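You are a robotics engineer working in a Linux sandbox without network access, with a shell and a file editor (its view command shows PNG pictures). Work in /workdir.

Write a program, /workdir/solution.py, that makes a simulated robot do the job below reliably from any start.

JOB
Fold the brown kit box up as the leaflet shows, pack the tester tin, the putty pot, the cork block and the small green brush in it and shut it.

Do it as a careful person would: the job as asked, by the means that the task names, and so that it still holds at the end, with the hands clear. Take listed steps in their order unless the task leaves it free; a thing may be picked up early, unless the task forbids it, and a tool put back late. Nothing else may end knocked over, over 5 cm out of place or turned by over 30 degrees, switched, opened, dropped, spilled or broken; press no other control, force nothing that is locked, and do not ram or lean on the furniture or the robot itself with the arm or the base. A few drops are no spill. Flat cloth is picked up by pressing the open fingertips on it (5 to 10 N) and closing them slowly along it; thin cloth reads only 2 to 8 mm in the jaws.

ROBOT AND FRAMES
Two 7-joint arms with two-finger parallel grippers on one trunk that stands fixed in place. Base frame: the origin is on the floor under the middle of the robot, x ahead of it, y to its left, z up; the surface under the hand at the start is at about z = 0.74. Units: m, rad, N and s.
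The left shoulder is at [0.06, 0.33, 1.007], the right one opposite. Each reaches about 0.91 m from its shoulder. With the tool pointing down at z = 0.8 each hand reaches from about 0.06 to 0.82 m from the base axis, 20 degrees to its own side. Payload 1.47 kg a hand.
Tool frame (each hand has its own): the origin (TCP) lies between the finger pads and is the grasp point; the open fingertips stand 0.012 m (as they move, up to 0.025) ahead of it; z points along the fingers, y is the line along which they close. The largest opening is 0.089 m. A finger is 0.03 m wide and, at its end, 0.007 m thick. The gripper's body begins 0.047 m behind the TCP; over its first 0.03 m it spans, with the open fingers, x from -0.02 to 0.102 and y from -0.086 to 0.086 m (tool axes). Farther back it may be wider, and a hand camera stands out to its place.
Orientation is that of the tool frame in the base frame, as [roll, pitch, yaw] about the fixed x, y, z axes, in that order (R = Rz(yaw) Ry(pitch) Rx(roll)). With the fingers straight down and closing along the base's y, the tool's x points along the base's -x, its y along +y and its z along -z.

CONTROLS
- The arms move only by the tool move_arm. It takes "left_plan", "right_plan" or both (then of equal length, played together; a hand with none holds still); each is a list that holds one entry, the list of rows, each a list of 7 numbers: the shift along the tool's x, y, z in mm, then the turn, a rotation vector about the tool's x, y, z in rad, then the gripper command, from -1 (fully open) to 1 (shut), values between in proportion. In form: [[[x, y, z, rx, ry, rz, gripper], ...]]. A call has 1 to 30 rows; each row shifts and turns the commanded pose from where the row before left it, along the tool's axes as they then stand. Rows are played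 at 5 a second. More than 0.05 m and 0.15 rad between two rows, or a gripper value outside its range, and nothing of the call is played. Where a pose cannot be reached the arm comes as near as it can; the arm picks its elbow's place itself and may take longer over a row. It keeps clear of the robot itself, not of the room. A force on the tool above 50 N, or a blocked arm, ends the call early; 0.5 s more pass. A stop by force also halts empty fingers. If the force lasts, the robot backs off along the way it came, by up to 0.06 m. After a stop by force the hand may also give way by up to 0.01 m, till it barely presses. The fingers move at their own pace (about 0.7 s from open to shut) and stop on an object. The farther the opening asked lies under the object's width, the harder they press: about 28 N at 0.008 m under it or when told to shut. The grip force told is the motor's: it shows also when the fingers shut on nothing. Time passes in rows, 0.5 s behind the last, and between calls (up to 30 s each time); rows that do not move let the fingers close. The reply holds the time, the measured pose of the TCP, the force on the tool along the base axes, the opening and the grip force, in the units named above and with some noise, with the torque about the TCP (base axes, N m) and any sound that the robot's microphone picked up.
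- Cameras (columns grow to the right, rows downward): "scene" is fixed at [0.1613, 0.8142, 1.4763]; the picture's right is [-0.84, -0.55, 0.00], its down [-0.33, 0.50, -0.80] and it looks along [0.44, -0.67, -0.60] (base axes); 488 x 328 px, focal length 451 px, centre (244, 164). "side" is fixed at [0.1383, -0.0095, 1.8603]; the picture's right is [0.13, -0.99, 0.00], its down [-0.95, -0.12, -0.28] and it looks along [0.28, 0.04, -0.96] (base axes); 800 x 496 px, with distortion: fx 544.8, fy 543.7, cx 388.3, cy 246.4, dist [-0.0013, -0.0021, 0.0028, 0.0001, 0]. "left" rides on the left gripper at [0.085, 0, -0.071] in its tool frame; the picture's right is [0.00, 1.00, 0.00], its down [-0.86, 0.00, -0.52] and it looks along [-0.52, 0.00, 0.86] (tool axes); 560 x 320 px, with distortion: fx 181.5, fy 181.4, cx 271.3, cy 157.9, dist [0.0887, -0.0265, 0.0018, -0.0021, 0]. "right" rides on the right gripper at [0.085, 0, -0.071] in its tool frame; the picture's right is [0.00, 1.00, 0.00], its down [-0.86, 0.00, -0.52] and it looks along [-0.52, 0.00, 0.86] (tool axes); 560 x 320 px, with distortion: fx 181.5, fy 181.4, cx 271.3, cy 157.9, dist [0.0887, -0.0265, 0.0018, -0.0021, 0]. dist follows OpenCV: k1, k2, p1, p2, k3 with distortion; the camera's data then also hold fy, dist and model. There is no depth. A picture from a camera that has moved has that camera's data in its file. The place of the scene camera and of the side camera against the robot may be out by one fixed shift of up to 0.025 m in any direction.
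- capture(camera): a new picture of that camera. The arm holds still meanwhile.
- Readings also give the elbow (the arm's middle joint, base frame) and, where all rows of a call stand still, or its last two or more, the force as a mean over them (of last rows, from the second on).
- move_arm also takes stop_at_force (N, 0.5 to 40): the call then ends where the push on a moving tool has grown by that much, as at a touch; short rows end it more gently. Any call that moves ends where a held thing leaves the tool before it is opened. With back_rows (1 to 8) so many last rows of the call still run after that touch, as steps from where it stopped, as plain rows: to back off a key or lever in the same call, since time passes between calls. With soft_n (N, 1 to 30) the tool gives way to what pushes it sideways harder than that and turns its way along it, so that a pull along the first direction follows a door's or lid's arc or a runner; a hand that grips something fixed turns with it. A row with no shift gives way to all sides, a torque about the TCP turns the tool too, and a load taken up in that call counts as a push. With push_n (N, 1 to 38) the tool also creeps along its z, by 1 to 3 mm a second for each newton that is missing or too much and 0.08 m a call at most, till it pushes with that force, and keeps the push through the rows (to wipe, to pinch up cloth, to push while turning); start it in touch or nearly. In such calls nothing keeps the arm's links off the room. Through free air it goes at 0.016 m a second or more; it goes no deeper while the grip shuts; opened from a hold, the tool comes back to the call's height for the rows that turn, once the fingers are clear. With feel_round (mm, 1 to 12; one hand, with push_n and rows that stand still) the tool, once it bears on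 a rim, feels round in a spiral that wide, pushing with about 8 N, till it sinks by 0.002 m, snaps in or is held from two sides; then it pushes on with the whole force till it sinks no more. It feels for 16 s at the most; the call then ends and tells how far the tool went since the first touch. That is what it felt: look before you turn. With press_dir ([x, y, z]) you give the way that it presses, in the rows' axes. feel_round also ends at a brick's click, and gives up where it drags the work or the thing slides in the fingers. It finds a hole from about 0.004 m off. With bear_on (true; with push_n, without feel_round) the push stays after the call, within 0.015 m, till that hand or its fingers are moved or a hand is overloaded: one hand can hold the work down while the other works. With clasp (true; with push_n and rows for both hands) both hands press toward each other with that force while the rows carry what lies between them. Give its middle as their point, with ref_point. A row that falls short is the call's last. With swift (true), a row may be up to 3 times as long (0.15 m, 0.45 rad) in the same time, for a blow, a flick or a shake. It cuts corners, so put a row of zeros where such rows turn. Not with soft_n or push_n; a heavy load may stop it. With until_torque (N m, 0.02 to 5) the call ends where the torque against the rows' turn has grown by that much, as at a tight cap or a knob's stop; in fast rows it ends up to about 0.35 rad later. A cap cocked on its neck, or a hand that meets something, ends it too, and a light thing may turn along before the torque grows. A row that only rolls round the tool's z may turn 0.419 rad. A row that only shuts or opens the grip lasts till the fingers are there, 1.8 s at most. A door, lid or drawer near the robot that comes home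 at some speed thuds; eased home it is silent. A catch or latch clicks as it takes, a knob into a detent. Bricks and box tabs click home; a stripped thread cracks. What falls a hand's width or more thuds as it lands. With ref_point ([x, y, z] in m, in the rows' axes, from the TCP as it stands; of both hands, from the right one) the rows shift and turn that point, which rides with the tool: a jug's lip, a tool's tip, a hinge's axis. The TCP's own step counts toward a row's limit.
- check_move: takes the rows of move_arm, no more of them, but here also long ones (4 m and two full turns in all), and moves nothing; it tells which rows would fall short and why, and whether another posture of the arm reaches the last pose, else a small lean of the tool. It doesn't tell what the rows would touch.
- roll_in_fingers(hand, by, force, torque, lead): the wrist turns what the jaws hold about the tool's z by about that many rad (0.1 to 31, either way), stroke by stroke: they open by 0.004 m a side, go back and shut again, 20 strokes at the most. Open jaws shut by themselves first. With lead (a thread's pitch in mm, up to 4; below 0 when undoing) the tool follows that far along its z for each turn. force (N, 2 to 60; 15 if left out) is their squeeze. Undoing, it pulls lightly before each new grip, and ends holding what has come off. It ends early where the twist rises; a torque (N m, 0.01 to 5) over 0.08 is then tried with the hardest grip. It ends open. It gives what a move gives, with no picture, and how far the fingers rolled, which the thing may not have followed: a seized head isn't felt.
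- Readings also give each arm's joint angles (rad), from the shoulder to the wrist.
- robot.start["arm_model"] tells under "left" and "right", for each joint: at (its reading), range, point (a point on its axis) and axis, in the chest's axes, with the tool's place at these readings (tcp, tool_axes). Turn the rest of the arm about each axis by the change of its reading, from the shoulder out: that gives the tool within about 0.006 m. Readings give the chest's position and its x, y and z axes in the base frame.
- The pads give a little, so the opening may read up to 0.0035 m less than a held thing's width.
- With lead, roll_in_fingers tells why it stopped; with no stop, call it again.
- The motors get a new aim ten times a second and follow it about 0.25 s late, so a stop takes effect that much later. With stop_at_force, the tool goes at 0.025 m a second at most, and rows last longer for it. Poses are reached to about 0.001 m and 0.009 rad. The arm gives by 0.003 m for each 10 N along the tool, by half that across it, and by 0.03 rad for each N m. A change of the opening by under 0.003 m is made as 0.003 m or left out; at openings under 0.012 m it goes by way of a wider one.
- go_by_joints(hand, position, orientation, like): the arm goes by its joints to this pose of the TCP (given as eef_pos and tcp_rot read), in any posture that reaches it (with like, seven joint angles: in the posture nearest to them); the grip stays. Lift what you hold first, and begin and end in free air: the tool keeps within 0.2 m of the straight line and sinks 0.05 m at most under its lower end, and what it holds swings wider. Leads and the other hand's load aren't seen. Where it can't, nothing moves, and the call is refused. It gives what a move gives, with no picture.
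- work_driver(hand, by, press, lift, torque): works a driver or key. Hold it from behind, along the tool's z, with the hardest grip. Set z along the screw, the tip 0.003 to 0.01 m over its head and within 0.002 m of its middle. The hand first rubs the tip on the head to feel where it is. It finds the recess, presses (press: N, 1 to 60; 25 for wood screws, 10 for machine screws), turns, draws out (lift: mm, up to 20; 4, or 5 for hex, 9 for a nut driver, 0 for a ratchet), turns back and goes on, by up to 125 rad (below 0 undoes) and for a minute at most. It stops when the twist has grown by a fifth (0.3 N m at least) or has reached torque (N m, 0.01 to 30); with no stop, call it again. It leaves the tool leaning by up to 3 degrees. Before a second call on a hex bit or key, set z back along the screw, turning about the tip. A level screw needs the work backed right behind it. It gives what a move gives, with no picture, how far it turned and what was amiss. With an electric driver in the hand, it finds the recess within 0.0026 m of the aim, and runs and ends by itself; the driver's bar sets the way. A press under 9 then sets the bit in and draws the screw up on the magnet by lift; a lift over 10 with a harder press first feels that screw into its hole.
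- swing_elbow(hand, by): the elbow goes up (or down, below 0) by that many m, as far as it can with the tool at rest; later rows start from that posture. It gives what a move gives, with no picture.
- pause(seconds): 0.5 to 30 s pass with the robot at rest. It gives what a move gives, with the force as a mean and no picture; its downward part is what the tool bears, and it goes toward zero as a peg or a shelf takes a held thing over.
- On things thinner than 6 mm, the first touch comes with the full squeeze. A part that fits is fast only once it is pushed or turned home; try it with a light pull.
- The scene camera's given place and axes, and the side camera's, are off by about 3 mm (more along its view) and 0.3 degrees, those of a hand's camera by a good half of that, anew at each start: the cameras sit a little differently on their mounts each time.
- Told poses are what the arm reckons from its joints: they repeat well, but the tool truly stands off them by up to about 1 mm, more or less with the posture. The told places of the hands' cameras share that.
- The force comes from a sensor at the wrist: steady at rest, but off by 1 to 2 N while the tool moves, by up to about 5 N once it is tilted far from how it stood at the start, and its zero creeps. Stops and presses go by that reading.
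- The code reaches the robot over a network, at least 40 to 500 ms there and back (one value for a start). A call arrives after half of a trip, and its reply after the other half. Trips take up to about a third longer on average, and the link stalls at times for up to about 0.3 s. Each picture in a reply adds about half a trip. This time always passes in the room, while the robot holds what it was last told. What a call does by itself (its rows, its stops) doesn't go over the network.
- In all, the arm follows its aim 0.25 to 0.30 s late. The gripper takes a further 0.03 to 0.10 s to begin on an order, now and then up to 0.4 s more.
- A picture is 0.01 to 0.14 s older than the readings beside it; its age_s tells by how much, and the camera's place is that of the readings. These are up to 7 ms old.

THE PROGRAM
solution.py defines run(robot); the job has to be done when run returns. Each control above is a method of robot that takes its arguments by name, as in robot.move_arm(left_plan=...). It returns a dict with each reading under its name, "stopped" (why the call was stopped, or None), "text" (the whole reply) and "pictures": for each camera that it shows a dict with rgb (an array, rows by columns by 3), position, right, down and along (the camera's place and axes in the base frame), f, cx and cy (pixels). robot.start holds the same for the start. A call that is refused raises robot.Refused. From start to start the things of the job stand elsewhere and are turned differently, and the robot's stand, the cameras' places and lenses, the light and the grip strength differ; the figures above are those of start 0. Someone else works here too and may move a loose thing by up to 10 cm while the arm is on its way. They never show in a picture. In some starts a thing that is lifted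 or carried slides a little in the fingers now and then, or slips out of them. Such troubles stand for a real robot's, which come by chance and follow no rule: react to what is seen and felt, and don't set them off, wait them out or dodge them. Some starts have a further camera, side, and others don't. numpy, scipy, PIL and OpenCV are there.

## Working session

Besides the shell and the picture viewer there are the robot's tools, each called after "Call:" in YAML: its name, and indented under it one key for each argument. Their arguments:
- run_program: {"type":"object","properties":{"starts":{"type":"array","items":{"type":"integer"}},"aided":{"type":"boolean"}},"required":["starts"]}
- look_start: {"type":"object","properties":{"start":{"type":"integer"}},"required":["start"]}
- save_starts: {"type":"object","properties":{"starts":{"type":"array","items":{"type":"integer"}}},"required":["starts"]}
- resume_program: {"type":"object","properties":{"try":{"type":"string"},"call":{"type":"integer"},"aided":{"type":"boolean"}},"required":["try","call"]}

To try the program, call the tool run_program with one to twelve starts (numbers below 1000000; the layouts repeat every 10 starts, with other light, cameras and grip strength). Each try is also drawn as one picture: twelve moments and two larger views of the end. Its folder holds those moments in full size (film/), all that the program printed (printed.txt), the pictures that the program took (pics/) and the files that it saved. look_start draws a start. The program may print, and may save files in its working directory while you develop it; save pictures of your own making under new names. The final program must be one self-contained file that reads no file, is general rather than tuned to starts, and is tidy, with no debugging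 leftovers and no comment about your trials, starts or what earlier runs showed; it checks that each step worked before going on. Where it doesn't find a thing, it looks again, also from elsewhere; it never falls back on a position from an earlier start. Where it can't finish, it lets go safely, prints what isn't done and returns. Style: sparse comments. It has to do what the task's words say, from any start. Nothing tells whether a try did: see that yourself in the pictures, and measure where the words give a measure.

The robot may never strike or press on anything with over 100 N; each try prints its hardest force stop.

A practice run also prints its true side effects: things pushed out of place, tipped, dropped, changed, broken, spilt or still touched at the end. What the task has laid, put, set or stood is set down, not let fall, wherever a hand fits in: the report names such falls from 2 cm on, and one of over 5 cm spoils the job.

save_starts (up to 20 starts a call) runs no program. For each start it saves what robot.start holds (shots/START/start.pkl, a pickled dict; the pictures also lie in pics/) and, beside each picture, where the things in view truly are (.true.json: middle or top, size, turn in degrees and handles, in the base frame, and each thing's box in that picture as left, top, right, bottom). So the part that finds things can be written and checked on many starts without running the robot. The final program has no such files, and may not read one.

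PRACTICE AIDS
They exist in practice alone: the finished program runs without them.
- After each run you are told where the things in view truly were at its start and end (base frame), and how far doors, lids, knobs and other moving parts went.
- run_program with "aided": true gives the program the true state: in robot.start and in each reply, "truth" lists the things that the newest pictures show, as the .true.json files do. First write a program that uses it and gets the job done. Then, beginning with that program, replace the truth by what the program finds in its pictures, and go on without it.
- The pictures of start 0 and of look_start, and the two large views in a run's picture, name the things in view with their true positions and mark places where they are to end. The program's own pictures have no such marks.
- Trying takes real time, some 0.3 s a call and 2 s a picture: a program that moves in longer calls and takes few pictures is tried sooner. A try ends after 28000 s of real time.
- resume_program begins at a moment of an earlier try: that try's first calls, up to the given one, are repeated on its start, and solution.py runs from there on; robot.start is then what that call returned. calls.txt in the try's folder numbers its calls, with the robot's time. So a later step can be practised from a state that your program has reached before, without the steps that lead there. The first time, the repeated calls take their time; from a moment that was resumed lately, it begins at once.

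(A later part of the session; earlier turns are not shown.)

```bash
cd /workdir && cat src/d_job.py
```

```text
class Crease:
    """Poses of the fingertips' leading edge in the plane across a crease: u outward from it, z up."""

    def __init__(self, foot, out, R):
        self.foot, self.out, self.R = foot, out, R

    def at(self, u, z):
        return touch(self.foot + self.out * u + UP * z, self.R, self.out)

    def arc(self, angle, radius, below=0):
        """At the rim of a panel of this radius, or that far below the rim."""
        return self.at(*(A([0, CARD / 2]) + radius * ray(angle) + CARD / 2 * ray(angle - 90)
                         - below * ray(max(angle, 90))))

    def load(self, angle, squeeze, turning):
        u, z = turning * ray(angle + 90) - squeeze * ray(angle)
        return self.out * u + UP * z

    def settle(self, tcp, radius):
        """Shifts the crease so that the hand, where it stands, is at the rim of the flat panel."""
        off = tcp - self.at(radius, 0)[0]
        self.foot = self.foot + self.out * (off @ self.out) + UP * off[2]


class Job:
    HOVER = 115

    def __init__(self, robot):
        self.H = Hands(robot)
        self.B = Frame(500, 0, 0)
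        self.angles = dict.fromkeys(PANELS, 0.0)
        self.things = {}
        self.leaflet = np.zeros((0, 3))
        self.free = self.tin_hand = None
        self.stances, self.astray = {h: (0,) for h in HANDS}, False

    # Finding the box and the things

    def survey(self, panels=(), needed=()):
        """Looks over the whole table, from more places until the box and the needed things are found."""
        H, views = self.H, []
        self.go_home()
        H.take_postures({h: (0,) for h in HANDS})
        poses = grid_points(np.arange(320, 681, 12), np.arange(-264, 265, 12), np.arange(-50, 51, 5))
        places = grid_points(np.arange(280, 761, 8), np.arange(-520, 521, 8))
        for (x, y, z, turn), least in zip(LOOKOUTS, (None, 0.68, 0.62, 0.55)):
            H.move({h: [(A([x, SIGN[h] * y, z]), facing(h, turn), 0)] for h in HANDS})
            views += [H.look(h) for h in HANDS]
            if least is None:
                continue
            fit, missing = find_box(views, self.B.pose, self.angles, panels, poses), ['box']
            if fit.support() > 0.1:
                self.B, self.angles, self.leaflet = Frame(*fit.pose), fit.angles, find_leaflet(views)
                seen = [name for name in PATCHES if self.sees(views, name, places, least)]
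                missing = [name for name in needed if name not in seen]
            if not missing:
                return
        raise Hitch('not found: ' + ', '.join(missing))

    def sees(self, views, name, places, least):
        behind = places[:, None] - self.leaflet[:, :2]
        places = places[~((behind[..., 0] > -15) & (abs(behind[..., 1]) < 15)).any(1)]
        solids = [self.B.world(points[points[:, 2] > 24]) for points in panel_points(self.angles)]
        solids += [thing_solid(other, place) for other, place in self.things.items() if other != name]
        place, clarity = find_thing([view.without(solids) for view in views], name, places, self.things.get(name))
        if clarity > least:
            self.things[name] = place
        return clarity > least

    def locate(self, panels, thing):
        """Looks from where the hands are; tells whether that was enough."""
        views = [self.H.look(h) for h in HANDS]
        fit = find_box(views, self.B.pose, self.angles, panels, around(self.B.pose, 108, 24, (9, 9, 4)))
        clear, B = fit.support() > (0.15 if thing else 0.1), Frame(*fit.pose)
        if clear and (not thing or B.distance(self.B) > 15):
            self.B, self.angles = B, fit.angles
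        if thing:
            return self.sees(views, thing, self.things[thing].o[:2] + grid_points(*[np.arange(-140, 141, 8)] * 2), 0.66)
        return clear

    # Getting about

    def upright(self, h, turn, x, y, lean=0):
        """Fingers down, turned against the box as nearly as the wrist allows, leaning to the hand's own side."""
        turn = np.clip(turn + SIGN[h] * self.B.yaw, *turn_range(h, self.B.p(x, y)))
        return rot(self.B.d(-SIGN[h], 0), lean) @ facing(h, turn)

    def aside(self, h, y, opening=0):
        """Out of the other hand's way, with a good view of the box."""
        return tip(self.B.p(50, SIGN[h] * y, 170), self.upright(h, 170, 50, SIGN[h] * y), opening)

    def travel(self, goals):
        H, ways = self.H, {}
        for h, goal in goals.items():
            ways[h] = H.rise(h, min(self.HOVER, goal[0][2] - TABLE - 24))
            via = A([420, self.B.o[1] + SIGN[h] * 175, TABLE + 175])
            ways[h] += H.swing(h, (ways[h][-1][0], H.aim[h][1]), goal, via)
        H.move(ways, swift=True)
        if H.adrift:
            H.anchor()
            H.move({h: [goal] for h, goal in goals.items()})

    def stand(self, stances):
        """The joints drift as the hands go about; the next step begins from these postures with room to move."""
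        self.stances, self.astray = stances, True

    def go_home(self):
        """Low hands go up along straight lines as far as they can, and the rest of the way by their joints."""
        if min(self.H.pose(h)[0][2] for h in HANDS) < TABLE + 215:
            try:
                self.travel({h: home(h, stance[0], 0) for h, stance in self.stances.items()})
            except Hitch:
                self.back_off()
        self.H.take_postures(self.stances)
        self.astray = False

    def hover(self, goals, panels=(), thing=None):
        """Brings the hands over their work and looks; follows the box or the thing if it has moved."""
        for _ in range(4):
            box, place = self.B, self.things.get(thing)
            self.travel(goals())
            if not self.locate(panels, thing):
                self.survey(panels, [thing] if thing else [])
                self.H.take_postures(self.stances)
                self.travel(goals())
            if box.distance(self.B) < 20 and (not thing or norm(place.o - self.things[thing].o) < 25):
                return
        raise Hitch('it keeps moving')

    def step(self, what, look, done, work=None, tries=3):
        """Looks, and works until a look shows that it is done."""
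        for n in range(tries + 1):
            try:
                if self.astray:
                    self.go_home()
                look()
                if done():
                    return
                if n < tries:
                    work()
            except Hitch as hitch:
                print(f'{what}: {hitch}')
                self.back_off()
                self.astray = True
        raise Unfinished(what)

    def back_off(self):
        """Takes the load off both hands, lets go, lifts and opens them: halted fingers stay slack till they move."""
        H = self.H
        openings = {h: min(OPEN, H.width(h) + 20) if H.width(h) > 1.5 else None for h in HANDS}
        with suppress(Hitch):
            H.move({h: [(*H.pose(h), openings[h]), STAY, STAY] for h in HANDS}, slipping=True)
        for _ in range(3):
            with suppress(Hitch):
                H.move({h: H.rise(h, self.HOVER) + [(None, None, max(25, H.aim[h][2]))] for h in HANDS})
                return H.anchor()

    def clutter(self, but=None):
        return np.vstack([np.zeros((0, 3))] + [thing_outline(n, p) for n, p in self.things.items() if n != but])

    def room(self, poses, patch, margin=25):
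        return np.minimum(gaps(poses, self.clutter(), patch), gaps(poses, self.leaflet, patch) - margin)

    def standing_leaflet(self):
        return np.vstack([self.leaflet + z * A([0.3, 0, 1]) for z in range(20, 261, 30)])

    def clear_turn(self, h, x, y):
        """The camera ahead, or turned inward as far as the leaflet demands."""
        for turn in (180, 165, 150):
            pose = tip(self.B.p(x, y), self.upright(h, turn, x, y))
            if np.min(hand_gap(pose, self.standing_leaflet()), initial=99) > 25:
                return turn
        return 135

    def finger_room(self, poses, h, rim, places):
        """Room for a finger beside the rim, at each of these places along it."""
        return A([self.room(poses, (x - 19, x + 19, SIGN[h] * rim, SIGN[h] * (rim + 28)), 40) for x in places])

    def finger_place(self, h, rim, places):
        room = self.finger_room(self.B.pose[None], h, rim, places)[:, 0]
        return places[np.argmax(np.minimum(room, 10))]

    # Folding

    def holder(self, h, x, y=18, turn=180, height=0):
        """The hand that holds the card down, at a height over its spot. It leans away from the other hand."""
        R = self.upright(h, turn, x, SIGN[h] * y, 22)
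        return tip(self.B.p(x, SIGN[h] * y, CARD) + R[:, 2] * height / R[2, 2], R)

    def hold_down(self, h, spot, force, brace=(0, 0)):
        loads = (-UP * force / 6, -UP * force / 2, -UP * force, self.B.d(*brace) - UP * force)
        return ([self.holder(h, *spot, height=z) for z in LANDING]
                + [self.H.pressing(h, self.holder(h, *spot), f) for f in loads])

    def meet_rim(self, h, C, radius, holding):
        """Slides a finger over the table against the rim of a flat panel."""
        H = self.H

        def on_table(u, push=0, down=3):
            return H.pressing(h, C.at(radius + u, 0), -C.out * push - down * UP)

        H.move({h: [C.at(radius + 9, z) for z in LANDING] + [on_table(8, 0, f) for f in (2, 5, 10, 10, 10)], **holding})
        if H.force(h)[2] < 4:
            raise Brink('there is no table beside the rim')
        H.move({h: [on_table(*k) for k in ((8,), (7,), (3,), (0, 2), (0, 7))] + [STAY]})
        for more in (-2.5, -5, -7.5):
            if H.force(h) @ C.out > 3.5:
                break
            H.move({h: [on_table(more, 7), STAY]})
        expect(H.force(h) @ C.out > 2.5 and H.pose(h)[0][2] < C.at(0, 2.5)[0][2], 'the rim was not felt')
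        C.settle(H.pose(h)[0], radius)

    def bend(self, h, name, C, radius, over, seconds, holding, easing):
        """Lifts a panel's rim by friction, gets under it and bends it so far that it springs back to its place."""
        H = self.H

        def lift(t):
            load = C.load(t, np.interp(t, [0, 5, 42], [11, 16, 16]), np.interp(t, [0, 3, 20], [0.3, 1, 3.8]))
            return H.pressing(h, C.arc(t, radius), load)

        def push(t):
            load = C.load(t, np.interp(t, [20, 45, 85], [7.5, 6.5, 0]), np.interp(t, [18, 35, 100], [1.2, 4, 3.2]))
            return H.pressing(h, C.arc(t, radius, 8), load)

        start = self.angles[name] - 8
        if start < 22:
            self.meet_rim(h, C, radius, holding)
            H.move({h: [lift(t) for t in (0, 0, 2, 5, 9, 15, 23, 32, 42)]})
            expect(H.force(h) @ C.out > 2.5, 'the rim slipped')
            ways, start = [C.arc(30, radius), C.arc(20, radius + 5), C.arc(18, radius + 5, 8)], 18
        else:
            outside = C.arc(start, radius + 6, 8)
            H.move({h: [(outside[0] + UP * 50, *outside[1:]), outside], **holding})
            ways = []
        stiff = 130 if 'side' in name else over
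        ways += [C.arc(start, radius + 1, 8)] + [push(t) for t in (19, 24, 32, 44, 58, *span(58, stiff, 15)) if t > start]
        H.move({h: ways, OTHER[h]: [STAY] * (len(ways) - len(easing)) + easing})
        if stiff < over:
            # The ears meet the walls here, and need time to give way.
            H.move({h: [push(t) for t in span(stiff, over, 0.9)]})
        if seconds:
            H.wait(seconds)
        H.move({h: [C.arc(t, radius, 8) for t in span(over, 0.55 * over, 18)] + [C.arc(0.48 * over, radius + 14)]})

    def fold_panel(self, h, name, crease, spot, radius, over, seconds, rest):
        """crease() is where the finger works, spot() the holder's place, rest the angles after springing back."""
        o, out = OTHER[h], A(PANELS[name][2])
        bent = []

        def across():
            rim = A(crease()) + (radius + 16) * out
            turn = 270 if out[0] else self.clear_turn(h, *rim)
            return Crease(self.B.p(*crease()), self.B.d(*out), self.upright(h, turn, *rim))

        def goals():
            return {h: across().at(radius + 10, self.HOVER), o: self.holder(o, *spot(), height=self.HOVER)}

        def work():
            more = 8 if bent and self.angles[name] > 0.6 * rest[name] else 0
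            holding = {o: self.hold_down(o, spot(), 27, 7 * out)}
            easing = [self.H.pressing(o, self.holder(o, *spot()), f * self.B.d(*out / 4, -1)) for f in (22, 16, 11)]
            self.bend(h, name, across(), radius, min(over + more, 166), seconds and seconds + more, holding, easing)
            self.angles.update(rest)
            bent.append(name)

        self.step(f'folding the {name}', lambda: self.hover(goals, (name,)),
                  lambda: bent and self.angles[name] > rest[name] - 19, work, tries=4)
        self.angles.update(rest)

    def fold_side(self, h):
        def x():
            return self.finger_place(h, 156, (0, 15, -15, 30, -30, 45, -45))

        self.fold_panel(h, h + ' side', lambda: (x(), SIGN[h] * 106.5), lambda: (x(),), radius=49, over=155,
                        seconds=8, rest={h + ' side': 91, h + ' front ear': -26, h + ' back ear': -26})

    def fold_wing(self, h):
        def x():
            return self.finger_place(h, 144, (200, 212, 190, 224, 234))

        self.fold_panel(h, h + ' wing', lambda: (x(), SIGN[h] * 102), lambda: (x() - 5,), radius=41.5, over=160,
                        seconds=8, rest={h + ' wing': 94})

    def fold_flap(self, h):
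        self.fold_panel(h, 'flap', lambda: (268.5, SIGN[h] * 12), lambda: (178, 22, 205), radius=40.5, over=108,
                        seconds=0, rest={'flap': 53})

    def fold_ears(self, h):
        s, o, spot = SIGN[h], OTHER[h], (42,)
        ears = {1: h + ' back ear', -1: h + ' front ear'}
        turn = self.clear_turn(h, 115, s * 142)

        def beside(x, y, z=28):
            return tip(self.B.p(x, s * y, z), self.upright(h, turn, 0, s * 130))

        def on_ear(end, t, gap=0):
            along, normal = A([end * cosd(t), -s * sind(t)]), A([end * sind(t), s * cosd(t)])
            point = A([end * 73.2, s * 109]) + 44 * along + (CARD / 2 + gap) * normal
            return touch(self.B.p(*point, 20), beside(0, 0)[1], self.B.d(*normal))

        def goals():
            return {h: beside(20, 142, self.HOVER), o: self.holder(o, *spot, height=self.HOVER)}

        def work():
            self.H.move({h: [beside(20, 142, z) for z in (75, 45, 28)], o: self.hold_down(o, spot, 22)})
            for end, name in ears.items():
                if self.angles[name] < 72:
                    self.H.move({h: [beside(end * 112, 142)]
                                 + [on_ear(end, t) for t in (0, 15, 35, 55, 75, 90, 105, 125, 145, 165)]})
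                    self.H.wait(1.5)
                    self.H.move({h: [on_ear(end, t) for t in (145, 125, 105)] + [on_ear(end, 86, 6), beside(end * 100, 142)]})
                    self.angles[name] = 88
            self.H.move({h: [beside(-45, y) for y in (142, 122, 113, 113, 138)]})
< truncated lines 316-479 >
...arange(340, 451, 10), [(-78, 130, -110, 110), (130, 309, -144, 144)], 2 * s)
        rim = poses[:, :2] + 325 * ray(poses[:, 2]).T
        cost += 5 * np.maximum(0, norm(rim - A([60, s * 318])) - 685) + 1.5 * abs(poses[:, 0] - 395)
        for h in HANDS:
            cost += 10 * np.maximum(0, 10 - self.finger_room(poses, h, 144, (190, 212, 234)).max(0))
        return Frame(*poses[np.argmin(cost)])

    def place_for_packing(self):
        poses, cost = self.candidates(np.arange(440, 491, 10), [(-78, 300, -112, 112)], 2 * SIGN[self.free])
        cost += abs(poses[:, 0] - 467) + np.maximum(0, 50 - self.room(poses, (-78, 260, -110, 110)))
        return Frame(*poses[np.argmin(cost)])

    def astride_front(self, h, z, opening):
        return self.astride(h, -73.2, 55, z, opening)

    def astride_side(self, h, z, opening):
        return tip(self.B.p(10, SIGN[h] * 106.5, z), self.upright(h, 180, 10, SIGN[h] * 106.5), opening)

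    def slide(self, choose, h, grip):
        H, o = self.H, OTHER[h]
        goal = []

        def goals():
            return {h: grip(h, self.HOVER, 34), o: self.aside(o, 130)}

        def work():
            B = self.B
            goal[:] = [choose()]
            H.move({h: [grip(h, z, 34) for z in (75, 50, 22)] + [(None, None, 0), STAY, STAY]})
            expect(0.7 < H.width(h) < 15, 'the wall is not between the fingers')
            frames = [Frame(*(B.pose + k * k * (3 - 2 * k) * (goal[0].pose - B.pose))) for k in span(0, 1, 0.125)]
            ways = {k: [(F.world(B.local(H.aim[k][0])), F.R @ B.R.T @ H.aim[k][1], None) for F in frames] for k in HANDS}
            ways[h] += [STAY, (None, None, 30), STAY, STAY]
            H.move(ways)
            self.B = goal[0]

        self.step('sliding the box', lambda: self.hover(goals), lambda: goal and self.B.distance(goal[0]) < 20, work)

    # Raising the back wall and shutting the lid

    def raise_back(self, h):
        """Pinches the flap and carries it round the back wall's crease."""
        H, s, o, spot = self.H, SIGN[h], OTHER[h], (-25, 25, 10)

        def on_flap(wall, lid, opening, away=0, z=21, pull=0):
            total = wall + lid
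            x, z0 = A([76.5, CARD / 2]) + 49 * ray(wall) + (142.5 + pull) * ray(total)
            R = self.upright(h, 90, 268, s * 15, 50)
            Q = rot(self.B.d(0, -1), 0.55 * total)
            return tip(self.B.p(x, s * 15, z0) + Q @ (UP * (z - CARD / 2) - R[:, 2] * away), Q @ R, opening)

        def goals():
            above = self.aside(h, 170) if self.angles['back wall'] > 15 else on_flap(0, 0, 74, 140)
            return {h: above, o: self.holder(o, *spot, height=self.HOVER)}

        def work():
            rest = self.angles['back wall'], self.angles['lid']
            H.move({h: [on_flap(*rest, 74, away, 16) for away in (100, 60, 20, 0, 0, 0)], o: self.hold_down(o, spot, 24)})
            H.move({h: [on_flap(*rest, opening, 0, z) for opening, z in ((55, 19), (35, 21), (15, 21), (0, 21), (0, 21))]})
            walls = [t for t in (1, 4, 10, *range(18, 91, 8)) if t > rest[0]]
            H.move({h: [on_flap(t, min(8, 0.7 * t), 0, pull=2.5) for t in walls]})
            H.wait(2)
            H.move({h: [on_flap(t, 3, 0, pull=1) for t in (84, 76, 68, 60, 52, 44)]})
            H.move({h: [on_flap(42, 2, 50, away) for away in (0, 0, 0, 35, 70)], o: H.rise(o, 75)})
            self.angles.update({'back wall': 39.0, 'lid': 2.0})

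        self.step('raising the back wall', lambda: self.hover(goals, ('back wall',)),
                  lambda: self.angles['back wall'] > 28, work)

    def on_wall_top(self, h, z):
        B, s = self.B, SIGN[h]
        R = rot(B.d(-s, 0), 15) @ rot(B.d(0, -1), 25) @ self.upright(h, 0, -84, s * 25)
        return tip(B.p(-84, s * 25, z - CARD), R)

    def shut(self, h):
        s, o = SIGN[h], OTHER[h]
        tucks = []

        def swung():
            return self.angles['back wall'] + self.angles['lid']

        def goals():
            x = 60 if swung() > 150 else 150
            return {h: tip(self.B.p(x, s * 190, 150), self.upright(h, 180, x, s * 190, 20)), o: self.on_wall_top(o, 130)}

        def work():
            if swung() <= 150:
                self.swing_lid(h)
            self.tuck_flap(h, low=swung() > 150)
            tucks.append(h)
            self.angles.update(zip(LID, USUAL_STATES[LID][-1]))
            self.H.wait(4)

        self.step('shutting the lid', lambda: self.hover(goals, LID),
                  lambda: swung() > (168 if len(tucks) > 1 else 175), work, tries=4)

    def swing_lid(self, h):
        """One hand holds the front wall down, this one pushes the lid over from behind."""
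        H, B, s, o = self.H, self.B, SIGN[h], OTHER[h]
        C = Crease(B.p(76.5, s * 55), B.d(1, 0), self.upright(h, 180, 150, s * 55, 20))

        def on_lid(wall, lid, below, force=0, gap=0):
            total = wall + lid
            u, z = (A([gap, CARD / 2]) + 49 * ray(wall) + 144.4 * ray(total) + CARD / 2 * ray(total - 90)
                    - below * ray(max(total, 90)))
            return H.pressing(h, C.at(u, z), C.load(total, 0, force))

        start = min(32, self.angles['back wall'] - 6)
        behind = on_lid(start, 0, 54, gap=16)[0]
        H.move({o: [self.on_wall_top(o, z) for z in 51.5 + LANDING]
                + [H.pressing(o, self.on_wall_top(o, 51.5), -force * UP) for force in (4, 10, 20)],
                h: [(behind + B.d(0, s * 135, 70), C.R, 0)]})
        expect(H.force(o)[2] > 10, 'the front wall was not felt')
        H.move({h: [(behind + B.d(0, s * y, z), C.R, 0) for y, z in ((80, 45), (0, 35), (0, 0))]})
        ways = [on_lid(*k) for k in ((start, 0, 54), (38, 0, 51), (46, 2, 46), (54, 6, 40), (64, 9, 33), (74, 10, 26), (84, 10, 20))]
        for angles in ((12, 20, 30, 38), (43, 47), (52, 58)):
            H.move({h: ways + [on_lid(90, t, 22 + t / 3, 2) for t in angles]})
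            expect(norm(H.force(h)) < 12, 'the lid is caught')
            ways = []

    def tuck_flap(self, h, low):
        """This hand backs the box up and eases the lid down while the other bends the flap in behind the front wall."""
        H, B, s, o = self.H, self.B, SIGN[h], OTHER[h]
        front = Crease(B.p(76.5, -s * 15), B.d(-1, 0), H.aim[o][1])

        def on_flap(total, flap, force=0, gap=0):
            n = ray(total + flap + 90)
            x, z = A([0, 50.4]) + 143 * ray(total) + 21 * ray(total + flap) - (3 + gap) * n
            return H.pressing(o, front.at(-x, z), B.d(force * n[0], 0, force * n[1]))

        def straddle(total, back=0, up=0):
            """One finger is behind the back wall, the other on the lid."""
            R = rot(B.d(0, 1), 193 - total) @ self.upright(h, 270, 40, s * 20)
            return tip(B.p(77.9 + back, s * 20, 32 + up) + 43 * B.d(cosd(total - 13), 0, sind(total - 13)), R, 86)

        def on_top(z):
            return touch(B.p(-50, -s * 15, z), front.R, UP)

        if low:
            ways = [front.at(180, 110), on_flap(164, 85, gap=18), STAY, on_flap(164, 85, gap=5)]
            bending = (163, 92, 4), (163, 104, 6), (163, 116, 7)
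        else:
            ways = [front.at(185, 75), front.at(185, 125), front.at(170, 145), on_flap(148, 53, gap=18), STAY,
                    on_flap(148, 53, gap=5), on_flap(151, 56, 1), on_flap(153, 60, 2)]
            bending = (154, 72, 3.5), (156, 86, 5), (158, 100, 6), (160, 112, 6.5)
        H.move({o: H.rise(o, 0) + ways})
        H.move({h: [(H.aim[h][0] + B.d(30, 0, 35), None, None), straddle(bending[0][0], 22, 50), STAY]}, swift=True)
        H.move({h: [straddle(bending[0][0], *k) for k in ((20, 22), (10, 10), (3, 3), (0, 0))]}, slipping=True)
        for stages in (bending, ((164, 112, 6.5), (167.5, 106, 6))):
            H.move({o: [on_flap(*k) for k in stages],
                    h: [H.pressing(h, straddle(k[0] + 1), B.d(-k[2], 0, -4)) for k in stages]}, slipping=True)
        H.move({h: [H.pressing(h, straddle(172), B.d(-2, 0, -5))]}, slipping=True)
        expect(H.force(h)[2] < 10, 'the flap stands on the front wall')
        H.move({o: [front.at(150, 66), front.at(160, 75), front.at(155, 100), on_top(88)]}, slipping=True)
        H.move({o: [on_top(z) for z in (72, 62, 55, 51, 49.5)], h: [straddle(172)]}, slipping=True)
        H.wait(4)
        H.move({h: [straddle(172, *k) for k in ((4, 2), (12, 10), (20, 70))]}, slipping=True)
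        H.move({o: H.rise(o, 100)})

    # Packing

    def spot(self, name):
        """Where a thing is to lie in the box, and the hand's turn that puts it there."""
        s = SIGN[self.tin_hand]
        return {'tester tin': (-6, s * 64, 90), 'putty pot': (-6, -s * 66, 90),
                'cork block': (-17, -s * 2, 180), 'small green brush': (47, 0, 90)}[name]

    def packed(self, name):
        x, y, _ = self.B.local(thing_outline(name, self.things[name])).T
        return x.min() > -61 and x.max() < 72 and abs(y).max() < 98

    def grasp(self, h, name):
        """The grip on a thing that keeps the hand best clear of everything else."""
        _, _, height, width, along = THINGS[name]
        place = self.things[name]
        point = place.p(along, 0, max(2.5, height - 14) + (CARD if self.packed(name) else 0))
        low, high = turn_range(h, point)
        if is_round(name):
            turns = np.arange(low + 20, 240, 15)
        else:
            turns = (SIGN[h] * place.yaw - low) % 180 + low + A([0, 180])
            turns = turns[turns < high]
        obstacles = np.vstack([self.clutter(name), self.B.world(np.vstack(panel_points(self.angles))), self.standing_leaflet()])
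        grips = []
        for turn in turns:
            for spare in (26, 17):
                grip = (*tip(point, facing(h, turn), width)[:2], width + spare)
                crowding = np.maximum(0, 12 - np.sort(hand_gap(grip, obstacles))[:5]).sum()
                grips.append((crowding + 0.04 * abs(turn - 120) - 0.2 * spare, grip))
        return min(grips, key=lambda g: g[0])[1]

    def pack(self, name):
        H, width = self.H, THINGS[name][3]
        chosen = {}

        def goals():
            y = self.B.local(self.things[name].o)[1]
            h = chosen['hand'] if chosen and abs(y) < 110 else 'left' if y > 0 else 'right'
            p, R, _ = H.aim[h] if chosen.get('laid') else self.grasp(h, name)
            chosen.update(hand=h, laid=False)
            return {h: (A([p[0], p[1], TABLE + 135]), R, OPEN), OTHER[h]: self.aside(OTHER[h], 230, OPEN)}

        def work():
            h = chosen['hand']
            chosen['set_down'] = False
            p, R, w = self.grasp(h, name)
            H.move({h: H.swing(h, H.aim[h], (p + 75 * UP, R, w)) + [(p + z * UP, R, w) for z in (32, 16, 7, 0)]})
            H.move({h: [(p, R, width + 8), (p, R, width - 7), STAY, STAY]})
            expect(self.holds(h, name), 'the grip missed')
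            try:
                self.carry(h, name, p)
            except Hitch:
                if self.holds(h, name):
                    up = H.rise(h, 72)
                    H.move({h: up + H.swing(h, (up[-1][0], up[0][1]), (p + 68 * UP, R, None))
                            + [(p + z * UP, R, None) for z in (20, 1)]})
                raise
            chosen.update(laid=True, set_down=True)

        self.step(f'packing the {name}', lambda: self.hover(goals, thing=name),
                  lambda: chosen.get('set_down') and self.packed(name), work, tries=6)

    def holds(self, h, name):
        return abs(self.H.width(h) - THINGS[name][3] + 1) < 5 and self.H.read[h + '_grip_force'] > 5

    def carry(self, h, name, start):
        H, B = self.H, self.B
        x, y, turn = self.spot(name)
        R = self.upright(h, turn, x, y)
        held = H.aim[h][1].T @ (start - self.things[name].o)
        low = B.p(x, y, 0 if self.packed(name) else CARD) + R @ held + 0.3 * UP
        up = (start + 68 * UP, H.aim[h][1], None)
        H.move({h: [(start + 20 * UP, None, None), up]})
        expect(self.holds(h, name), 'it slipped out')
        beside = (B.p(min(x, 0), SIGN[h] * 170, up[0][2] - TABLE), R, None)
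        H.move({h: H.swing(h, up, beside) + [(low + 66 * UP, R, None)]})
        expect(self.holds(h, name), 'it slipped out')
        H.move({h: [(low + z * UP, R, None) for z in (*LANDING, 0, 0)]})
        H.move({h: [(None, None, H.width(h) + 11), STAY, STAY, (low + 30 * UP, R, None), (low + 70 * UP, R, None)]})
        self.things[name] = Frame(*B.p(x, y)[:2], self.things[name].yaw + heading(R[:, 0]) - heading(up[1][:, 0]))

    # The stages of the job

    def find_all(self):
        self.step('looking over the table', lambda: self.survey(needed=THINGS), lambda: True, tries=1)
        self.free = 'left' if len(self.leaflet) and self.leaflet[:, 1].mean() < self.B.o[1] else 'right'

    def outer_hand(self):
        """The hand on the side toward which the lid points."""
        return 'left' if self.B.yaw > 0 else 'right'

    def fold_tray(self):
        first = self.outer_hand()
        second = OTHER[first]
        self.stand({h: (180,) for h in HANDS})
        self.fold_side(first)
        self.fold_side(second)
        self.fold_ears(second)
        self.fold_ears(first)
        self.stand({first: (240,), second: (180,)})
        self.fold_front(first)

    def fold_lid(self):
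        free, other = self.free, OTHER[self.free]
        self.slide(self.place_for_lid, OTHER[self.outer_hand()], self.astride_front)
        self.stand({free: (240,), other: (200,)})
        self.fold_flap(free)
        self.fold_wing(free)
        self.fold_wing(other)
        self.slide(self.place_for_packing, OTHER[self.outer_hand()], self.astride_front)
        self.stand({free: (90, ELBOW_WIDE), other: (20, ELBOW_WIDE)})
        self.raise_back(free)

    def pack_all(self):
        self.stand({h: (120,) for h in HANDS})
        self.tin_hand = 'left' if self.B.local(self.things['tester tin'].o)[1] > 0 else 'right'
        for name in THINGS:
            self.pack(name)

    def close(self):
        self.things.clear()
        if self.B.distance(self.place_for_packing()) > 30:
            self.slide(self.place_for_packing, OTHER[self.outer_hand()], self.astride_front)
        self.stand({self.free: (180,), OTHER[self.free]: (10, ELBOW_OUT)})
        self.shut(self.free)

    def withdraw(self):
        self.back_off()
        with suppress(Hitch):
            self.H.move({h: self.H.rise(h, 220) for h in HANDS})


def run(robot):
    job = Job(robot)
    stages = {'finding the box and the things': job.find_all, 'folding the tray': job.fold_tray,
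              'folding the lid': job.fold_lid, 'packing': job.pack_all, 'shutting the box': job.close}
    try:
        for name in list(stages):
            stages[name]()
            del stages[name]
        print('The box is folded, packed and shut.')
    except (Unfinished, robot.Refused) as trouble:
        print(f'Stopped at {trouble}. Not done: {", ".join(stages)}.')
    finally:
        job.withdraw()
```

Call:
run_program:
  starts: [90,91,92,93,94,95,96,97,98,99]

```text
start 90: the program ran to its end; ended at 529 s after 240 calls; force stops 0; side effects: none; picture: runs/070_start90/film.png
truly, at the start (base frame, m): brown kit box middle [0.499, -0.045, 0.741], turned -94.0 degrees; tester tin middle [0.402, 0.176, 0.751], turned 90.0 degrees; brown kit box inside top [0.5, -0.045, 0.743], turned -94.0 degrees; putty pot middle [0.344, -0.274, 0.751], turned 96.0 degrees; cork block middle [0.491, 0.198, 0.75], turned 76.0 degrees; small green brush middle [0.494, -0.371, 0.748], turned -67.0 degrees; brown kit box left front ear middle [0.406, 0.093, 0.741], turned to -0.0 degrees (shut 90.0, open 0.0); brown kit box left side middle [0.508, 0.086, 0.741], turned to 0.0 degrees (shut 90.0, open 0.0); brown kit box front wall middle [0.398, -0.038, 0.741], turned to -0.0 degrees (shut 90.0, open 0.0); brown kit box left back ear middle [0.609, 0.078, 0.741], turned to 0.0 degrees (shut 90.0, open 0.0); brown kit box wall top middle [0.37, -0.036, 0.741], turned to -0.0 degrees (shut 90.0, open 0.0); brown kit box inner wall middle [0.343, -0.034, 0.741], turned to -0.0 degrees (shut 90.0, open 0.0); brown kit box right front ear middle [0.387, -0.168, 0.741], turned to -0.0 degrees (shut 90.0, open 0.0); brown kit box right side middle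 [0.489, -0.176, 0.741], turned to 0.0 degrees (shut 90.0, open 0.0); brown kit box back wall middle [0.6, -0.053, 0.741], turned to -0.0 degrees (shut 90.0, open 0.0); brown kit box left lid wing middle [0.707, 0.06, 0.741], turned to 0.0 degrees (shut 90.0, open 0.0)
truly, at the end (base frame, m): brown kit box middle [0.467, -0.035, 0.741], turned -93.0 degrees; tester tin middle [0.464, 0.029, 0.754], turned 51.0 degrees; brown kit box inside top [0.469, -0.035, 0.743], turned -93.0 degrees; putty pot middle [0.457, -0.103, 0.754], turned 128.0 degrees; cork block middle [0.449, -0.037, 0.753], turned 177.0 degrees; small green brush middle [0.513, -0.036, 0.751], turned -93.0 degrees; brown kit box wall top middle [0.394, -0.031, 0.791], turned to 87.7 degrees (shut 90.0, open 0.0); brown kit box lid flap middle [0.402, -0.032, 0.768], turned to 86.3 degrees (shut 90.0, open 0.0); brown kit box front wall middle [0.391, -0.031, 0.766], turned to 89.4 degrees (shut 90.0, open 0.0); brown kit box inner wall middle [0.398, -0.032, 0.767], turned to 91.5 degrees (shut 90.0, open 0.0); brown kit box lid middle [0.474, -0.035, 0.789], turned to 93.4 degrees (shut 90.0, open 0.0); brown kit box left front ear middle [0.398, 0.046, 0.766], turned to 89.6 degrees (shut 90.0, open 0.0); brown kit box right front ear middle [0.39, -0.109, 0.766], turned to 89.6 degrees (shut 90.0, open 0.0); brown kit box left lid wing middle [0.477, 0.065, 0.771], turned to 95.8 degrees (shut 90.0, open 0.0); brown kit box right lid wing middle [0.466, -0.136, 0.771], turned to 93.8 degrees (shut 90.0, open 0.0); brown kit box right side middle [0.462, -0.141, 0.766], turned to 90.0 degrees (shut 90.0, open 0.0)
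truly, parts that move: brown kit box left front ear turns from 90 (shut) to 0 (open) degrees: -0 at the start, -43.5 to 167.7 on the way, 89.6 at the end; brown kit box left side turns from 90 (shut) to 0 (open) degrees: 0 at the start, 0 to 150.4 on the way, 90 at the end; brown kit box front wall turns from 90 (shut) to 0 (open) degrees: -0 at the start, -0 to 90.7 on the way, 89.4 at the end; brown kit box left back ear turns from 90 (shut) to 0 (open) degrees: 0 at the start, -43.4 to 167.8 on the way, 89.4 at the end; brown kit box wall top turns from 90 (shut) to 0 (open) degrees: -0 at the start, -0 to 97 on the way, 87.7 at the end; brown kit box inner wall turns from 90 (shut) to 0 (open) degrees: -0 at the start, -0 to 109 on the way, 91.5 at the end; brown kit box right front ear turns from 90 (shut) to 0 (open) degrees: -0 at the start, -42.8 to 164.2 on the way, 89.6 at the end; brown kit box right side turns from 90 (shut) to 0 (open) degrees: 0 at the start, 0 to 150.2 on the way, 90 at the end
The box is folded, packed and shut.

start 91: the program ran to its end; ended at 514 s after 240 calls; force stops 0; side effects: none; picture: runs/070_start91/film.png
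truly, at the start (base frame, m): brown kit box middle [0.465, -0.046, 0.741], turned -98.0 degrees; tester tin middle [0.372, 0.168, 0.751], turned -18.0 degrees; brown kit box inside top [0.467, -0.046, 0.743], turned -98.0 degrees; putty pot middle [0.363, -0.247, 0.751], turned -178.0 degrees; cork block middle [0.519, 0.255, 0.75], turned -18.0 degrees; small green brush middle [0.544, -0.344, 0.748], turned 179.0 degrees; brown kit box left side middle [0.483, 0.084, 0.741], turned to 0.0 degrees (shut 90.0, open 0.0); brown kit box left front ear middle [0.382, 0.098, 0.741], turned to -0.0 degrees (shut 90.0, open 0.0); brown kit box left back ear middle [0.583, 0.07, 0.741], turned to 0.0 degrees (shut 90.0, open 0.0); brown kit box front wall middle [0.365, -0.032, 0.741], turned to -0.0 degrees (shut 90.0, open 0.0); brown kit box wall top middle [0.337, -0.028, 0.741], turned to -0.0 degrees (shut 90.0, open 0.0); brown kit box right side middle [0.446, -0.176, 0.741], turned to 0.0 degrees (shut 90.0, open 0.0); brown kit box right front ear middle [0.345, -0.161, 0.741], turned to -0.0 degrees (shut 90.0, open 0.0); brown kit box inner wall middle [0.31, -0.024, 0.741], turned to -0.0 degrees (shut 90.0, open 0.0); brown kit box back wall middle [0.565, -0.06, 0.741], turned to -0.0 degrees (shut 90.0, open 0.0); brown kit box right back ear middle [0.546, -0.19, 0.741], turned to 0.0 degrees (shut 90.0, open 0.0)
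truly, at the end (base frame, m): brown kit box middle [0.468, -0.039, 0.741], turned -92.0 degrees; brown kit box inside top [0.47, -0.039, 0.743], turned -92.0 degrees; putty pot middle [0.459, -0.106, 0.754], turned -151.0 degrees; cork block middle [0.451, -0.041, 0.753], turned -3.0 degrees; small green brush middle [0.515, -0.039, 0.751], turned -93.0 degrees; brown kit box wall top middle [0.395, -0.036, 0.791], turned to 88.2 degrees (shut 90.0, open 0.0); brown kit box lid flap middle [0.403, -0.036, 0.768], turned to 86.1 degrees (shut 90.0, open 0.0); brown kit box front wall middle [0.392, -0.036, 0.766], turned to 89.4 degrees (shut 90.0, open 0.0); brown kit box inner wall middle [0.399, -0.036, 0.767], turned to 91.0 degrees (shut 90.0, open 0.0); brown kit box lid middle [0.475, -0.039, 0.789], turned to 93.6 degrees (shut 90.0, open 0.0); brown kit box left front ear middle [0.398, 0.04, 0.765], turned to 89.6 degrees (shut 90.0, open 0.0); brown kit box right front ear middle [0.392, -0.113, 0.766], turned to 89.6 degrees (shut 90.0, open 0.0); brown kit box left lid wing middle [0.476, 0.062, 0.77], turned to 94.4 degrees (shut 90.0, open 0.0); brown kit box right lid wing middle [0.469, -0.139, 0.77], turned to 93.7 degrees (shut 90.0, open 0.0); brown kit box right side middle [0.465, -0.145, 0.766], turned to 90.4 degrees (shut 90.0, open 0.0); brown kit box left side middle [0.472, 0.067, 0.766], turned to 91.3 degrees (shut 90.0, open 0.0)
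truly, parts that move: brown kit box left side turns from 90 (shut) to 0 (open) degrees: 0 at the start, 0 to 152.8 on the way, 91.3 at the end; brown kit box left front ear turns from 90 (shut) to 0 (open) degrees: -0 at the start, -52.4 to 169.1 on the way, 89.6 at the end; brown kit box left back ear turns from 90 (shut) to 0 (open) degrees: 0 at the start, -52.4 to 170.5 on the way, 91.2 at the end; brown kit box front wall turns from 90 (shut) to 0 (open) degrees: -0 at the start, -0 to 90.8 on the way, 89.4 at the end; brown kit box wall top turns from 90 (shut) to 0 (open) degrees: -0 at the start, -0 to 98.2 on the way, 88.2 at the end; brown kit box right side turns from 90 (shut) to 0 (open) degrees: 0 at the start, 0 to 150.5 on the way, 90.4 at the end; brown kit box right front ear turns from 90 (shut) to 0 (open) degrees: -0 at the start, -43.7 to 165.4 on the way, 89.6 at the end; brown kit box inner wall turns from 90 (shut) to 0 (open) degrees: -0 at the start, -0 to 108.9 on the way, 91 at the end
The box is folded, packed and shut.

start 92: the program ran to its end; ended at 516 s after 255 calls; force stops 0; side effects: none; picture: runs/070_start92/film.png
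truly, at the start (base frame, m): brown kit box middle [0.434, -0.053, 0.741], turned -78.0 degrees; tester tin middle [0.372, 0.245, 0.751], turned 96.0 degrees; brown kit box inside top [0.436, -0.053, 0.743], turned -78.0 degrees; putty pot middle [0.37, -0.313, 0.751], turned -86.0 degrees; cork block middle [0.511, 0.228, 0.75], turned -98.0 degrees; small green brush middle [0.509, -0.308, 0.748], turned -48.0 degrees; brown kit box right side middle [0.462, -0.181, 0.741], turned to 0.0 degrees (shut 90.0, open 0.0); brown kit box right back ear middle [0.56, -0.16, 0.741], turned to 0.0 degrees (shut 90.0, open 0.0); brown kit box right front ear middle [0.362, -0.203, 0.741], turned to -0.0 degrees (shut 90.0, open 0.0); brown kit box left side middle [0.406, 0.075, 0.741], turned to 0.0 degrees (shut 90.0, open 0.0); brown kit box left back ear middle [0.504, 0.096, 0.741], turned to 0.0 degrees (shut 90.0, open 0.0); brown kit box right lid wing middle [0.655, -0.128, 0.741], turned to 0.0 degrees (shut 90.0, open 0.0); brown kit box left lid wing middle [0.604, 0.108, 0.741], turned to 0.0 degrees (shut 90.0, open 0.0); brown kit box left front ear middle [0.306, 0.053, 0.741], turned to -0.0 degrees (shut 90.0, open 0.0); brown kit box back wall middle [0.533, -0.031, 0.741], turned to -0.0 degrees (shut 90.0, open 0.0); brown kit box lid middle [0.627, -0.011, 0.741], turned to 0.0 degrees (shut 90.0, open 0.0)
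truly, at the end (base frame, m): brown kit box middle [0.47, -0.036, 0.741], turned -93.0 degrees; tester tin middle [0.466, 0.03, 0.754], turned 63.0 degrees; brown kit box inside top [0.472, -0.036, 0.743], turned -93.0 degrees; putty pot middle [0.459, -0.102, 0.754], turned -62.0 degrees; cork block middle [0.452, -0.036, 0.753], turned -3.0 degrees; small green brush middle [0.516, -0.036, 0.751], turned -93.0 degrees; brown kit box wall top middle [0.397, -0.032, 0.791], turned to 90.6 degrees (shut 90.0, open 0.0); brown kit box lid flap middle [0.405, -0.033, 0.768], turned to 86.4 degrees (shut 90.0, open 0.0); brown kit box front wall middle [0.393, -0.032, 0.766], turned to 89.4 degrees (shut 90.0, open 0.0); brown kit box lid middle [0.477, -0.036, 0.79], turned to 93.2 degrees (shut 90.0, open 0.0); brown kit box inner wall middle [0.401, -0.032, 0.766], turned to 88.6 degrees (shut 90.0, open 0.0); brown kit box left front ear middle [0.4, 0.045, 0.766], turned to 89.6 degrees (shut 90.0, open 0.0); brown kit box right front ear middle [0.393, -0.109, 0.766], turned to 89.6 degrees (shut 90.0, open 0.0); brown kit box right lid wing middle [0.47, -0.137, 0.771], turned to 93.3 degrees (shut 90.0, open 0.0); brown kit box left lid wing middle [0.479, 0.065, 0.771], turned to 94.5 degrees (shut 90.0, open 0.0); brown kit box right side middle [0.465, -0.142, 0.766], turned to 90.3 degrees (shut 90.0, open 0.0)
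truly, parts that move: brown kit box right side turns from 90 (shut) to 0 (open) degrees: 0 at the start, 0 to 150.7 on the way, 90.3 at the end; brown kit box right back ear turns from 90 (shut) to 0 (open) degrees: 0 at the start, -44.7 to 165 on the way, 89.4 at the end; brown kit box right front ear turns from 90 (shut) to 0 (open) degrees: -0 at the start, -44.7 to 166.1 on the way, 89.6 at the end; brown kit box left side turns from 90 (shut) to 0 (open) degrees: 0 at the start, 0 to 151 on the way, 90.2 at the end; brown kit box left back ear turns from 90 (shut) to 0 (open) degrees: 0 at the start, -45.7 to 164.1 on the way, 89.4 at the end; brown kit box right lid wing turns from 90 (shut) to 0 (open) degrees: 0 at the start, 0 to 158.1 on the way, 93.3 at the end; brown kit box left lid wing turns from 90 (shut) to 0 (open) degrees: 0 at the start, 0 to 161 on the way, 94.5 at the end; brown kit box left front ear turns from 90 (shut) to 0 (open) degrees: -0 at the start, -45.7 to 166 on the way, 89.6 at the end
The box is folded, packed and shut.

start 93: the program ran to its end; ended at 498 s after 251 calls; force stops 0; side effects: none; picture: runs/070_start93/film.png
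truly, at the start (base frame, m): brown kit box middle [0.458, 0.037, 0.741], turned -77.0 degrees; tester tin middle [0.407, 0.314, 0.751], turned 87.0 degrees; brown kit box inside top [0.46, 0.037, 0.743], turned -77.0 degrees; putty pot middle [0.403, -0.27, 0.751], turned -74.0 degrees; cork block middle [0.527, 0.262, 0.75], turned -27.0 degrees; small green brush middle [0.545, -0.224, 0.748], turned -113.0 degrees; brown kit box left side middle [0.43, 0.165, 0.741], turned to 0.0 degrees (shut 90.0, open 0.0); brown kit box right front ear middle [0.387, -0.113, 0.741], turned to -0.0 degrees (shut 90.0, open 0.0); brown kit box left front ear middle [0.33, 0.142, 0.741], turned to -0.0 degrees (shut 90.0, open 0.0); brown kit box left back ear middle [0.528, 0.187, 0.741], turned to 0.0 degrees (shut 90.0, open 0.0); brown kit box right side middle [0.487, -0.091, 0.741], turned to 0.0 degrees (shut 90.0, open 0.0); brown kit box front wall middle [0.36, 0.015, 0.741], turned to -0.0 degrees (shut 90.0, open 0.0); brown kit box wall top middle [0.332, 0.009, 0.741], turned to -0.0 degrees (shut 90.0, open 0.0); brown kit box inner wall middle [0.306, 0.003, 0.741], turned to -0.0 degrees (shut 90.0, open 0.0); brown kit box back wall middle [0.557, 0.059, 0.741], turned to -0.0 degrees (shut 90.0, open 0.0); brown kit box left lid wing middle [0.627, 0.199, 0.741], turned to 0.0 degrees (shut 90.0, open 0.0)
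truly, at the end (base frame, m): brown kit box middle [0.469, -0.04, 0.741], turned -93.0 degrees; tester tin middle [0.466, 0.027, 0.754], turned 56.0 degrees; brown kit box inside top [0.471, -0.04, 0.743], turned -93.0 degrees; putty pot middle [0.457, -0.106, 0.754], turned -44.0 degrees; cork block middle [0.451, -0.04, 0.753], turned -3.0 degrees; small green brush middle [0.515, -0.041, 0.751], turned -93.0 degrees; brown kit box wall top middle [0.396, -0.036, 0.791], turned to 88.5 degrees (shut 90.0, open 0.0); brown kit box lid flap middle [0.404, -0.036, 0.768], turned to 86.4 degrees (shut 90.0, open 0.0); brown kit box front wall middle [0.392, -0.036, 0.766], turned to 89.4 degrees (shut 90.0, open 0.0); brown kit box inner wall middle [0.399, -0.036, 0.767], turned to 90.6 degrees (shut 90.0, open 0.0); brown kit box lid middle [0.476, -0.04, 0.79], turned to 93.3 degrees (shut 90.0, open 0.0); brown kit box left front ear middle [0.4, 0.041, 0.766], turned to 89.6 degrees (shut 90.0, open 0.0); brown kit box right front ear middle [0.391, -0.113, 0.766], turned to 89.6 degrees (shut 90.0, open 0.0); brown kit box right lid wing middle [0.468, -0.141, 0.771], turned to 92.5 degrees (shut 90.0, open 0.0); brown kit box left lid wing middle [0.479, 0.06, 0.771], turned to 94.5 degrees (shut 90.0, open 0.0); brown kit box right side middle [0.463, -0.146, 0.766], turned to 90.2 degrees (shut 90.0, open 0.0)
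truly, parts that move: brown kit box left side turns from 90 (shut) to 0 (open) degrees: 0 at the start, 0 to 151.9 on the way, 90.7 at the end; brown kit box right front ear turns from 90 (shut) to 0 (open) degrees: -0 at the start, -44.7 to 164.5 on the way, 89.6 at the end; brown kit box left front ear turns from 90 (shut) to 0 (open) degrees: -0 at the start, -49.1 to 168.5 on the way, 89.6 at the end; brown kit box left back ear turns from 90 (shut) to 0 (open) degrees: 0 at the start, -49.1 to 169 on the way, 89.4 at the end; brown kit box right side turns from 90 (shut) to 0 (open) degrees: 0 at the start, 0 to 150.7 on the way, 90.2 at the end; brown kit box front wall turns from 90 (shut) to 0 (open) degrees: -0 at the start, -0 to 90.7 on the way, 89.4 at the end; brown kit box wall top turns from 90 (shut) to 0 (open) degrees: -0 at the start, -0 to 97 on the way, 88.5 at the end; brown kit box inner wall turns from 90 (shut) to 0 (open) degrees: -0 at the start, -0 to 108.8 on the way, 90.6 at the end
The box is folded, packed and shut.

start 94: the program ran to its end; ended at 528 s after 267 calls; force stops 0; side effects: none; picture: runs/070_start94/film.png
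truly, at the start (base frame, m): brown kit box middle [0.537, 0.038, 0.741], turned -114.0 degrees; tester tin middle [0.508, 0.287, 0.751], turned -110.0 degrees; brown kit box inside top [0.538, 0.037, 0.743], turned -114.0 degrees; putty pot middle [0.456, -0.247, 0.751], turned 28.0 degrees; cork block middle [0.623, 0.287, 0.75], turned -66.0 degrees; small green brush middle [0.584, -0.275, 0.748], turned 74.0 degrees; brown kit box left front ear middle [0.497, 0.199, 0.741], turned to -0.0 degrees (shut 90.0, open 0.0); brown kit box left side middle [0.59, 0.158, 0.741], turned to 0.0 degrees (shut 90.0, open 0.0); brown kit box front wall middle [0.444, 0.079, 0.741], turned to -0.0 degrees (shut 90.0, open 0.0); brown kit box wall top middle [0.419, 0.091, 0.741], turned to -0.0 degrees (shut 90.0, open 0.0); brown kit box inner wall middle [0.394, 0.102, 0.741], turned to -0.0 degrees (shut 90.0, open 0.0); brown kit box right side middle [0.483, -0.082, 0.741], turned to 0.0 degrees (shut 90.0, open 0.0); brown kit box right front ear middle [0.39, -0.04, 0.741], turned to -0.0 degrees (shut 90.0, open 0.0); brown kit box left back ear middle [0.682, 0.116, 0.741], turned to 0.0 degrees (shut 90.0, open 0.0); brown kit box right back ear middle [0.575, -0.123, 0.741], turned to 0.0 degrees (shut 90.0, open 0.0); brown kit box back wall middle [0.629, -0.003, 0.741], turned to -0.0 degrees (shut 90.0, open 0.0)
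truly, at the end (base frame, m): brown kit box middle [0.47, -0.036, 0.741], turned -93.0 degrees; tester tin middle [0.468, 0.029, 0.754], turned -139.0 degrees; brown kit box inside top [0.472, -0.036, 0.743], turned -93.0 degrees; putty pot middle [0.461, -0.103, 0.754], turned 58.0 degrees; brown kit box wall top middle [0.397, -0.033, 0.791], turned to 88.9 degrees (shut 90.0, open 0.0); brown kit box lid flap middle [0.405, -0.033, 0.768], turned to 86.3 degrees (shut 90.0, open 0.0); brown kit box front wall middle [0.393, -0.033, 0.766], turned to 89.4 degrees (shut 90.0, open 0.0); brown kit box inner wall middle [0.401, -0.033, 0.767], turned to 90.3 degrees (shut 90.0, open 0.0); brown kit box lid middle [0.477, -0.037, 0.789], turned to 93.4 degrees (shut 90.0, open 0.0); brown kit box left front ear middle [0.4, 0.044, 0.766], turned to 89.6 degrees (shut 90.0, open 0.0); brown kit box right front ear middle [0.393, -0.11, 0.766], turned to 89.6 degrees (shut 90.0, open 0.0); brown kit box right lid wing middle [0.47, -0.137, 0.771], turned to 94.6 degrees (shut 90.0, open 0.0); brown kit box left lid wing middle [0.479, 0.064, 0.771], turned to 95.5 degrees (shut 90.0, open 0.0); brown kit box right side middle [0.465, -0.142, 0.766], turned to 90.5 degrees (shut 90.0, open 0.0); brown kit box left side middle [0.475, 0.07, 0.766], turned to 90.4 degrees (shut 90.0, open 0.0); brown kit box right back ear middle [0.54, -0.118, 0.766], turned to 89.5 degrees (shut 90.0, open 0.0)
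truly, parts that move: brown kit box left front ear turns from 90 (shut) to 0 (open) degrees: -0 at the start, -41.8 to 161.4 on the way, 89.6 at the end; brown kit box left side turns from 90 (shut) to 0 (open) degrees: 0 at the start, 0 to 150 on the way, 90.4 at the end; brown kit box front wall turns from 90 (shut) to 0 (open) degrees: -0 at the start, -0 to 90.6 on the way, 89.4 at the end; brown kit box wall top turns from 90 (shut) to 0 (open) degrees: -0 at the start, -0 to 98.2 on the way, 88.9 at the end; brown kit box inner wall turns from 90 (shut) to 0 (open) degrees: -0 at the start, -0 to 109 on the way, 90.3 at the end; brown kit box right side turns from 90 (shut) to 0 (open) degrees: 0 at the start, 0 to 150.5 on the way, 90.5 at the end; brown kit box right front ear turns from 90 (shut) to 0 (open) degrees: -0 at the start, -44 to 166.6 on the way, 89.6 at the end; brown kit box left back ear turns from 90 (shut) to 0 (open) degrees: 0 at the start, -41.8 to 162.3 on the way, 89.4 at the end
folding the right wing: the rim was not felt
The box is folded, packed and shut.

start 95: the program ran to its end; ended at 621 s after 254 calls; force stops 0; side effects: none; picture: runs/070_start95/film.png
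truly, at the start (base frame, m): brown kit box middle [0.484, -0.002, 0.741], turned -68.0 degrees; tester tin middle [0.465, 0.282, 0.751], turned -77.0 degrees; brown kit box inside top [0.485, -0.002, 0.743], turned -68.0 degrees; putty pot middle [0.401, -0.246, 0.751], turned 61.0 degrees; cork block middle [0.551, 0.32, 0.75], turned -103.0 degrees; small green brush middle [0.565, -0.309, 0.748], turned 25.0 degrees; brown kit box left side middle [0.434, 0.119, 0.741], turned to 0.0 degrees (shut 90.0, open 0.0); brown kit box left back ear middle [0.527, 0.157, 0.741], turned to 0.0 degrees (shut 90.0, open 0.0); brown kit box right front ear middle [0.438, -0.163, 0.741], turned to -0.0 degrees (shut 90.0, open 0.0); brown kit box left front ear middle [0.339, 0.08, 0.741], turned to -0.0 degrees (shut 90.0, open 0.0); brown kit box right side middle [0.533, -0.124, 0.741], turned to 0.0 degrees (shut 90.0, open 0.0); brown kit box front wall middle [0.39, -0.041, 0.741], turned to -0.0 degrees (shut 90.0, open 0.0); brown kit box wall top middle [0.364, -0.051, 0.741], turned to -0.0 degrees (shut 90.0, open 0.0); brown kit box inner wall middle [0.339, -0.062, 0.741], turned to -0.0 degrees (shut 90.0, open 0.0); brown kit box left lid wing middle [0.623, 0.185, 0.741], turned to 0.0 degrees (shut 90.0, open 0.0); brown kit box back wall middle [0.577, 0.036, 0.741], turned to -0.0 degrees (shut 90.0, open 0.0)
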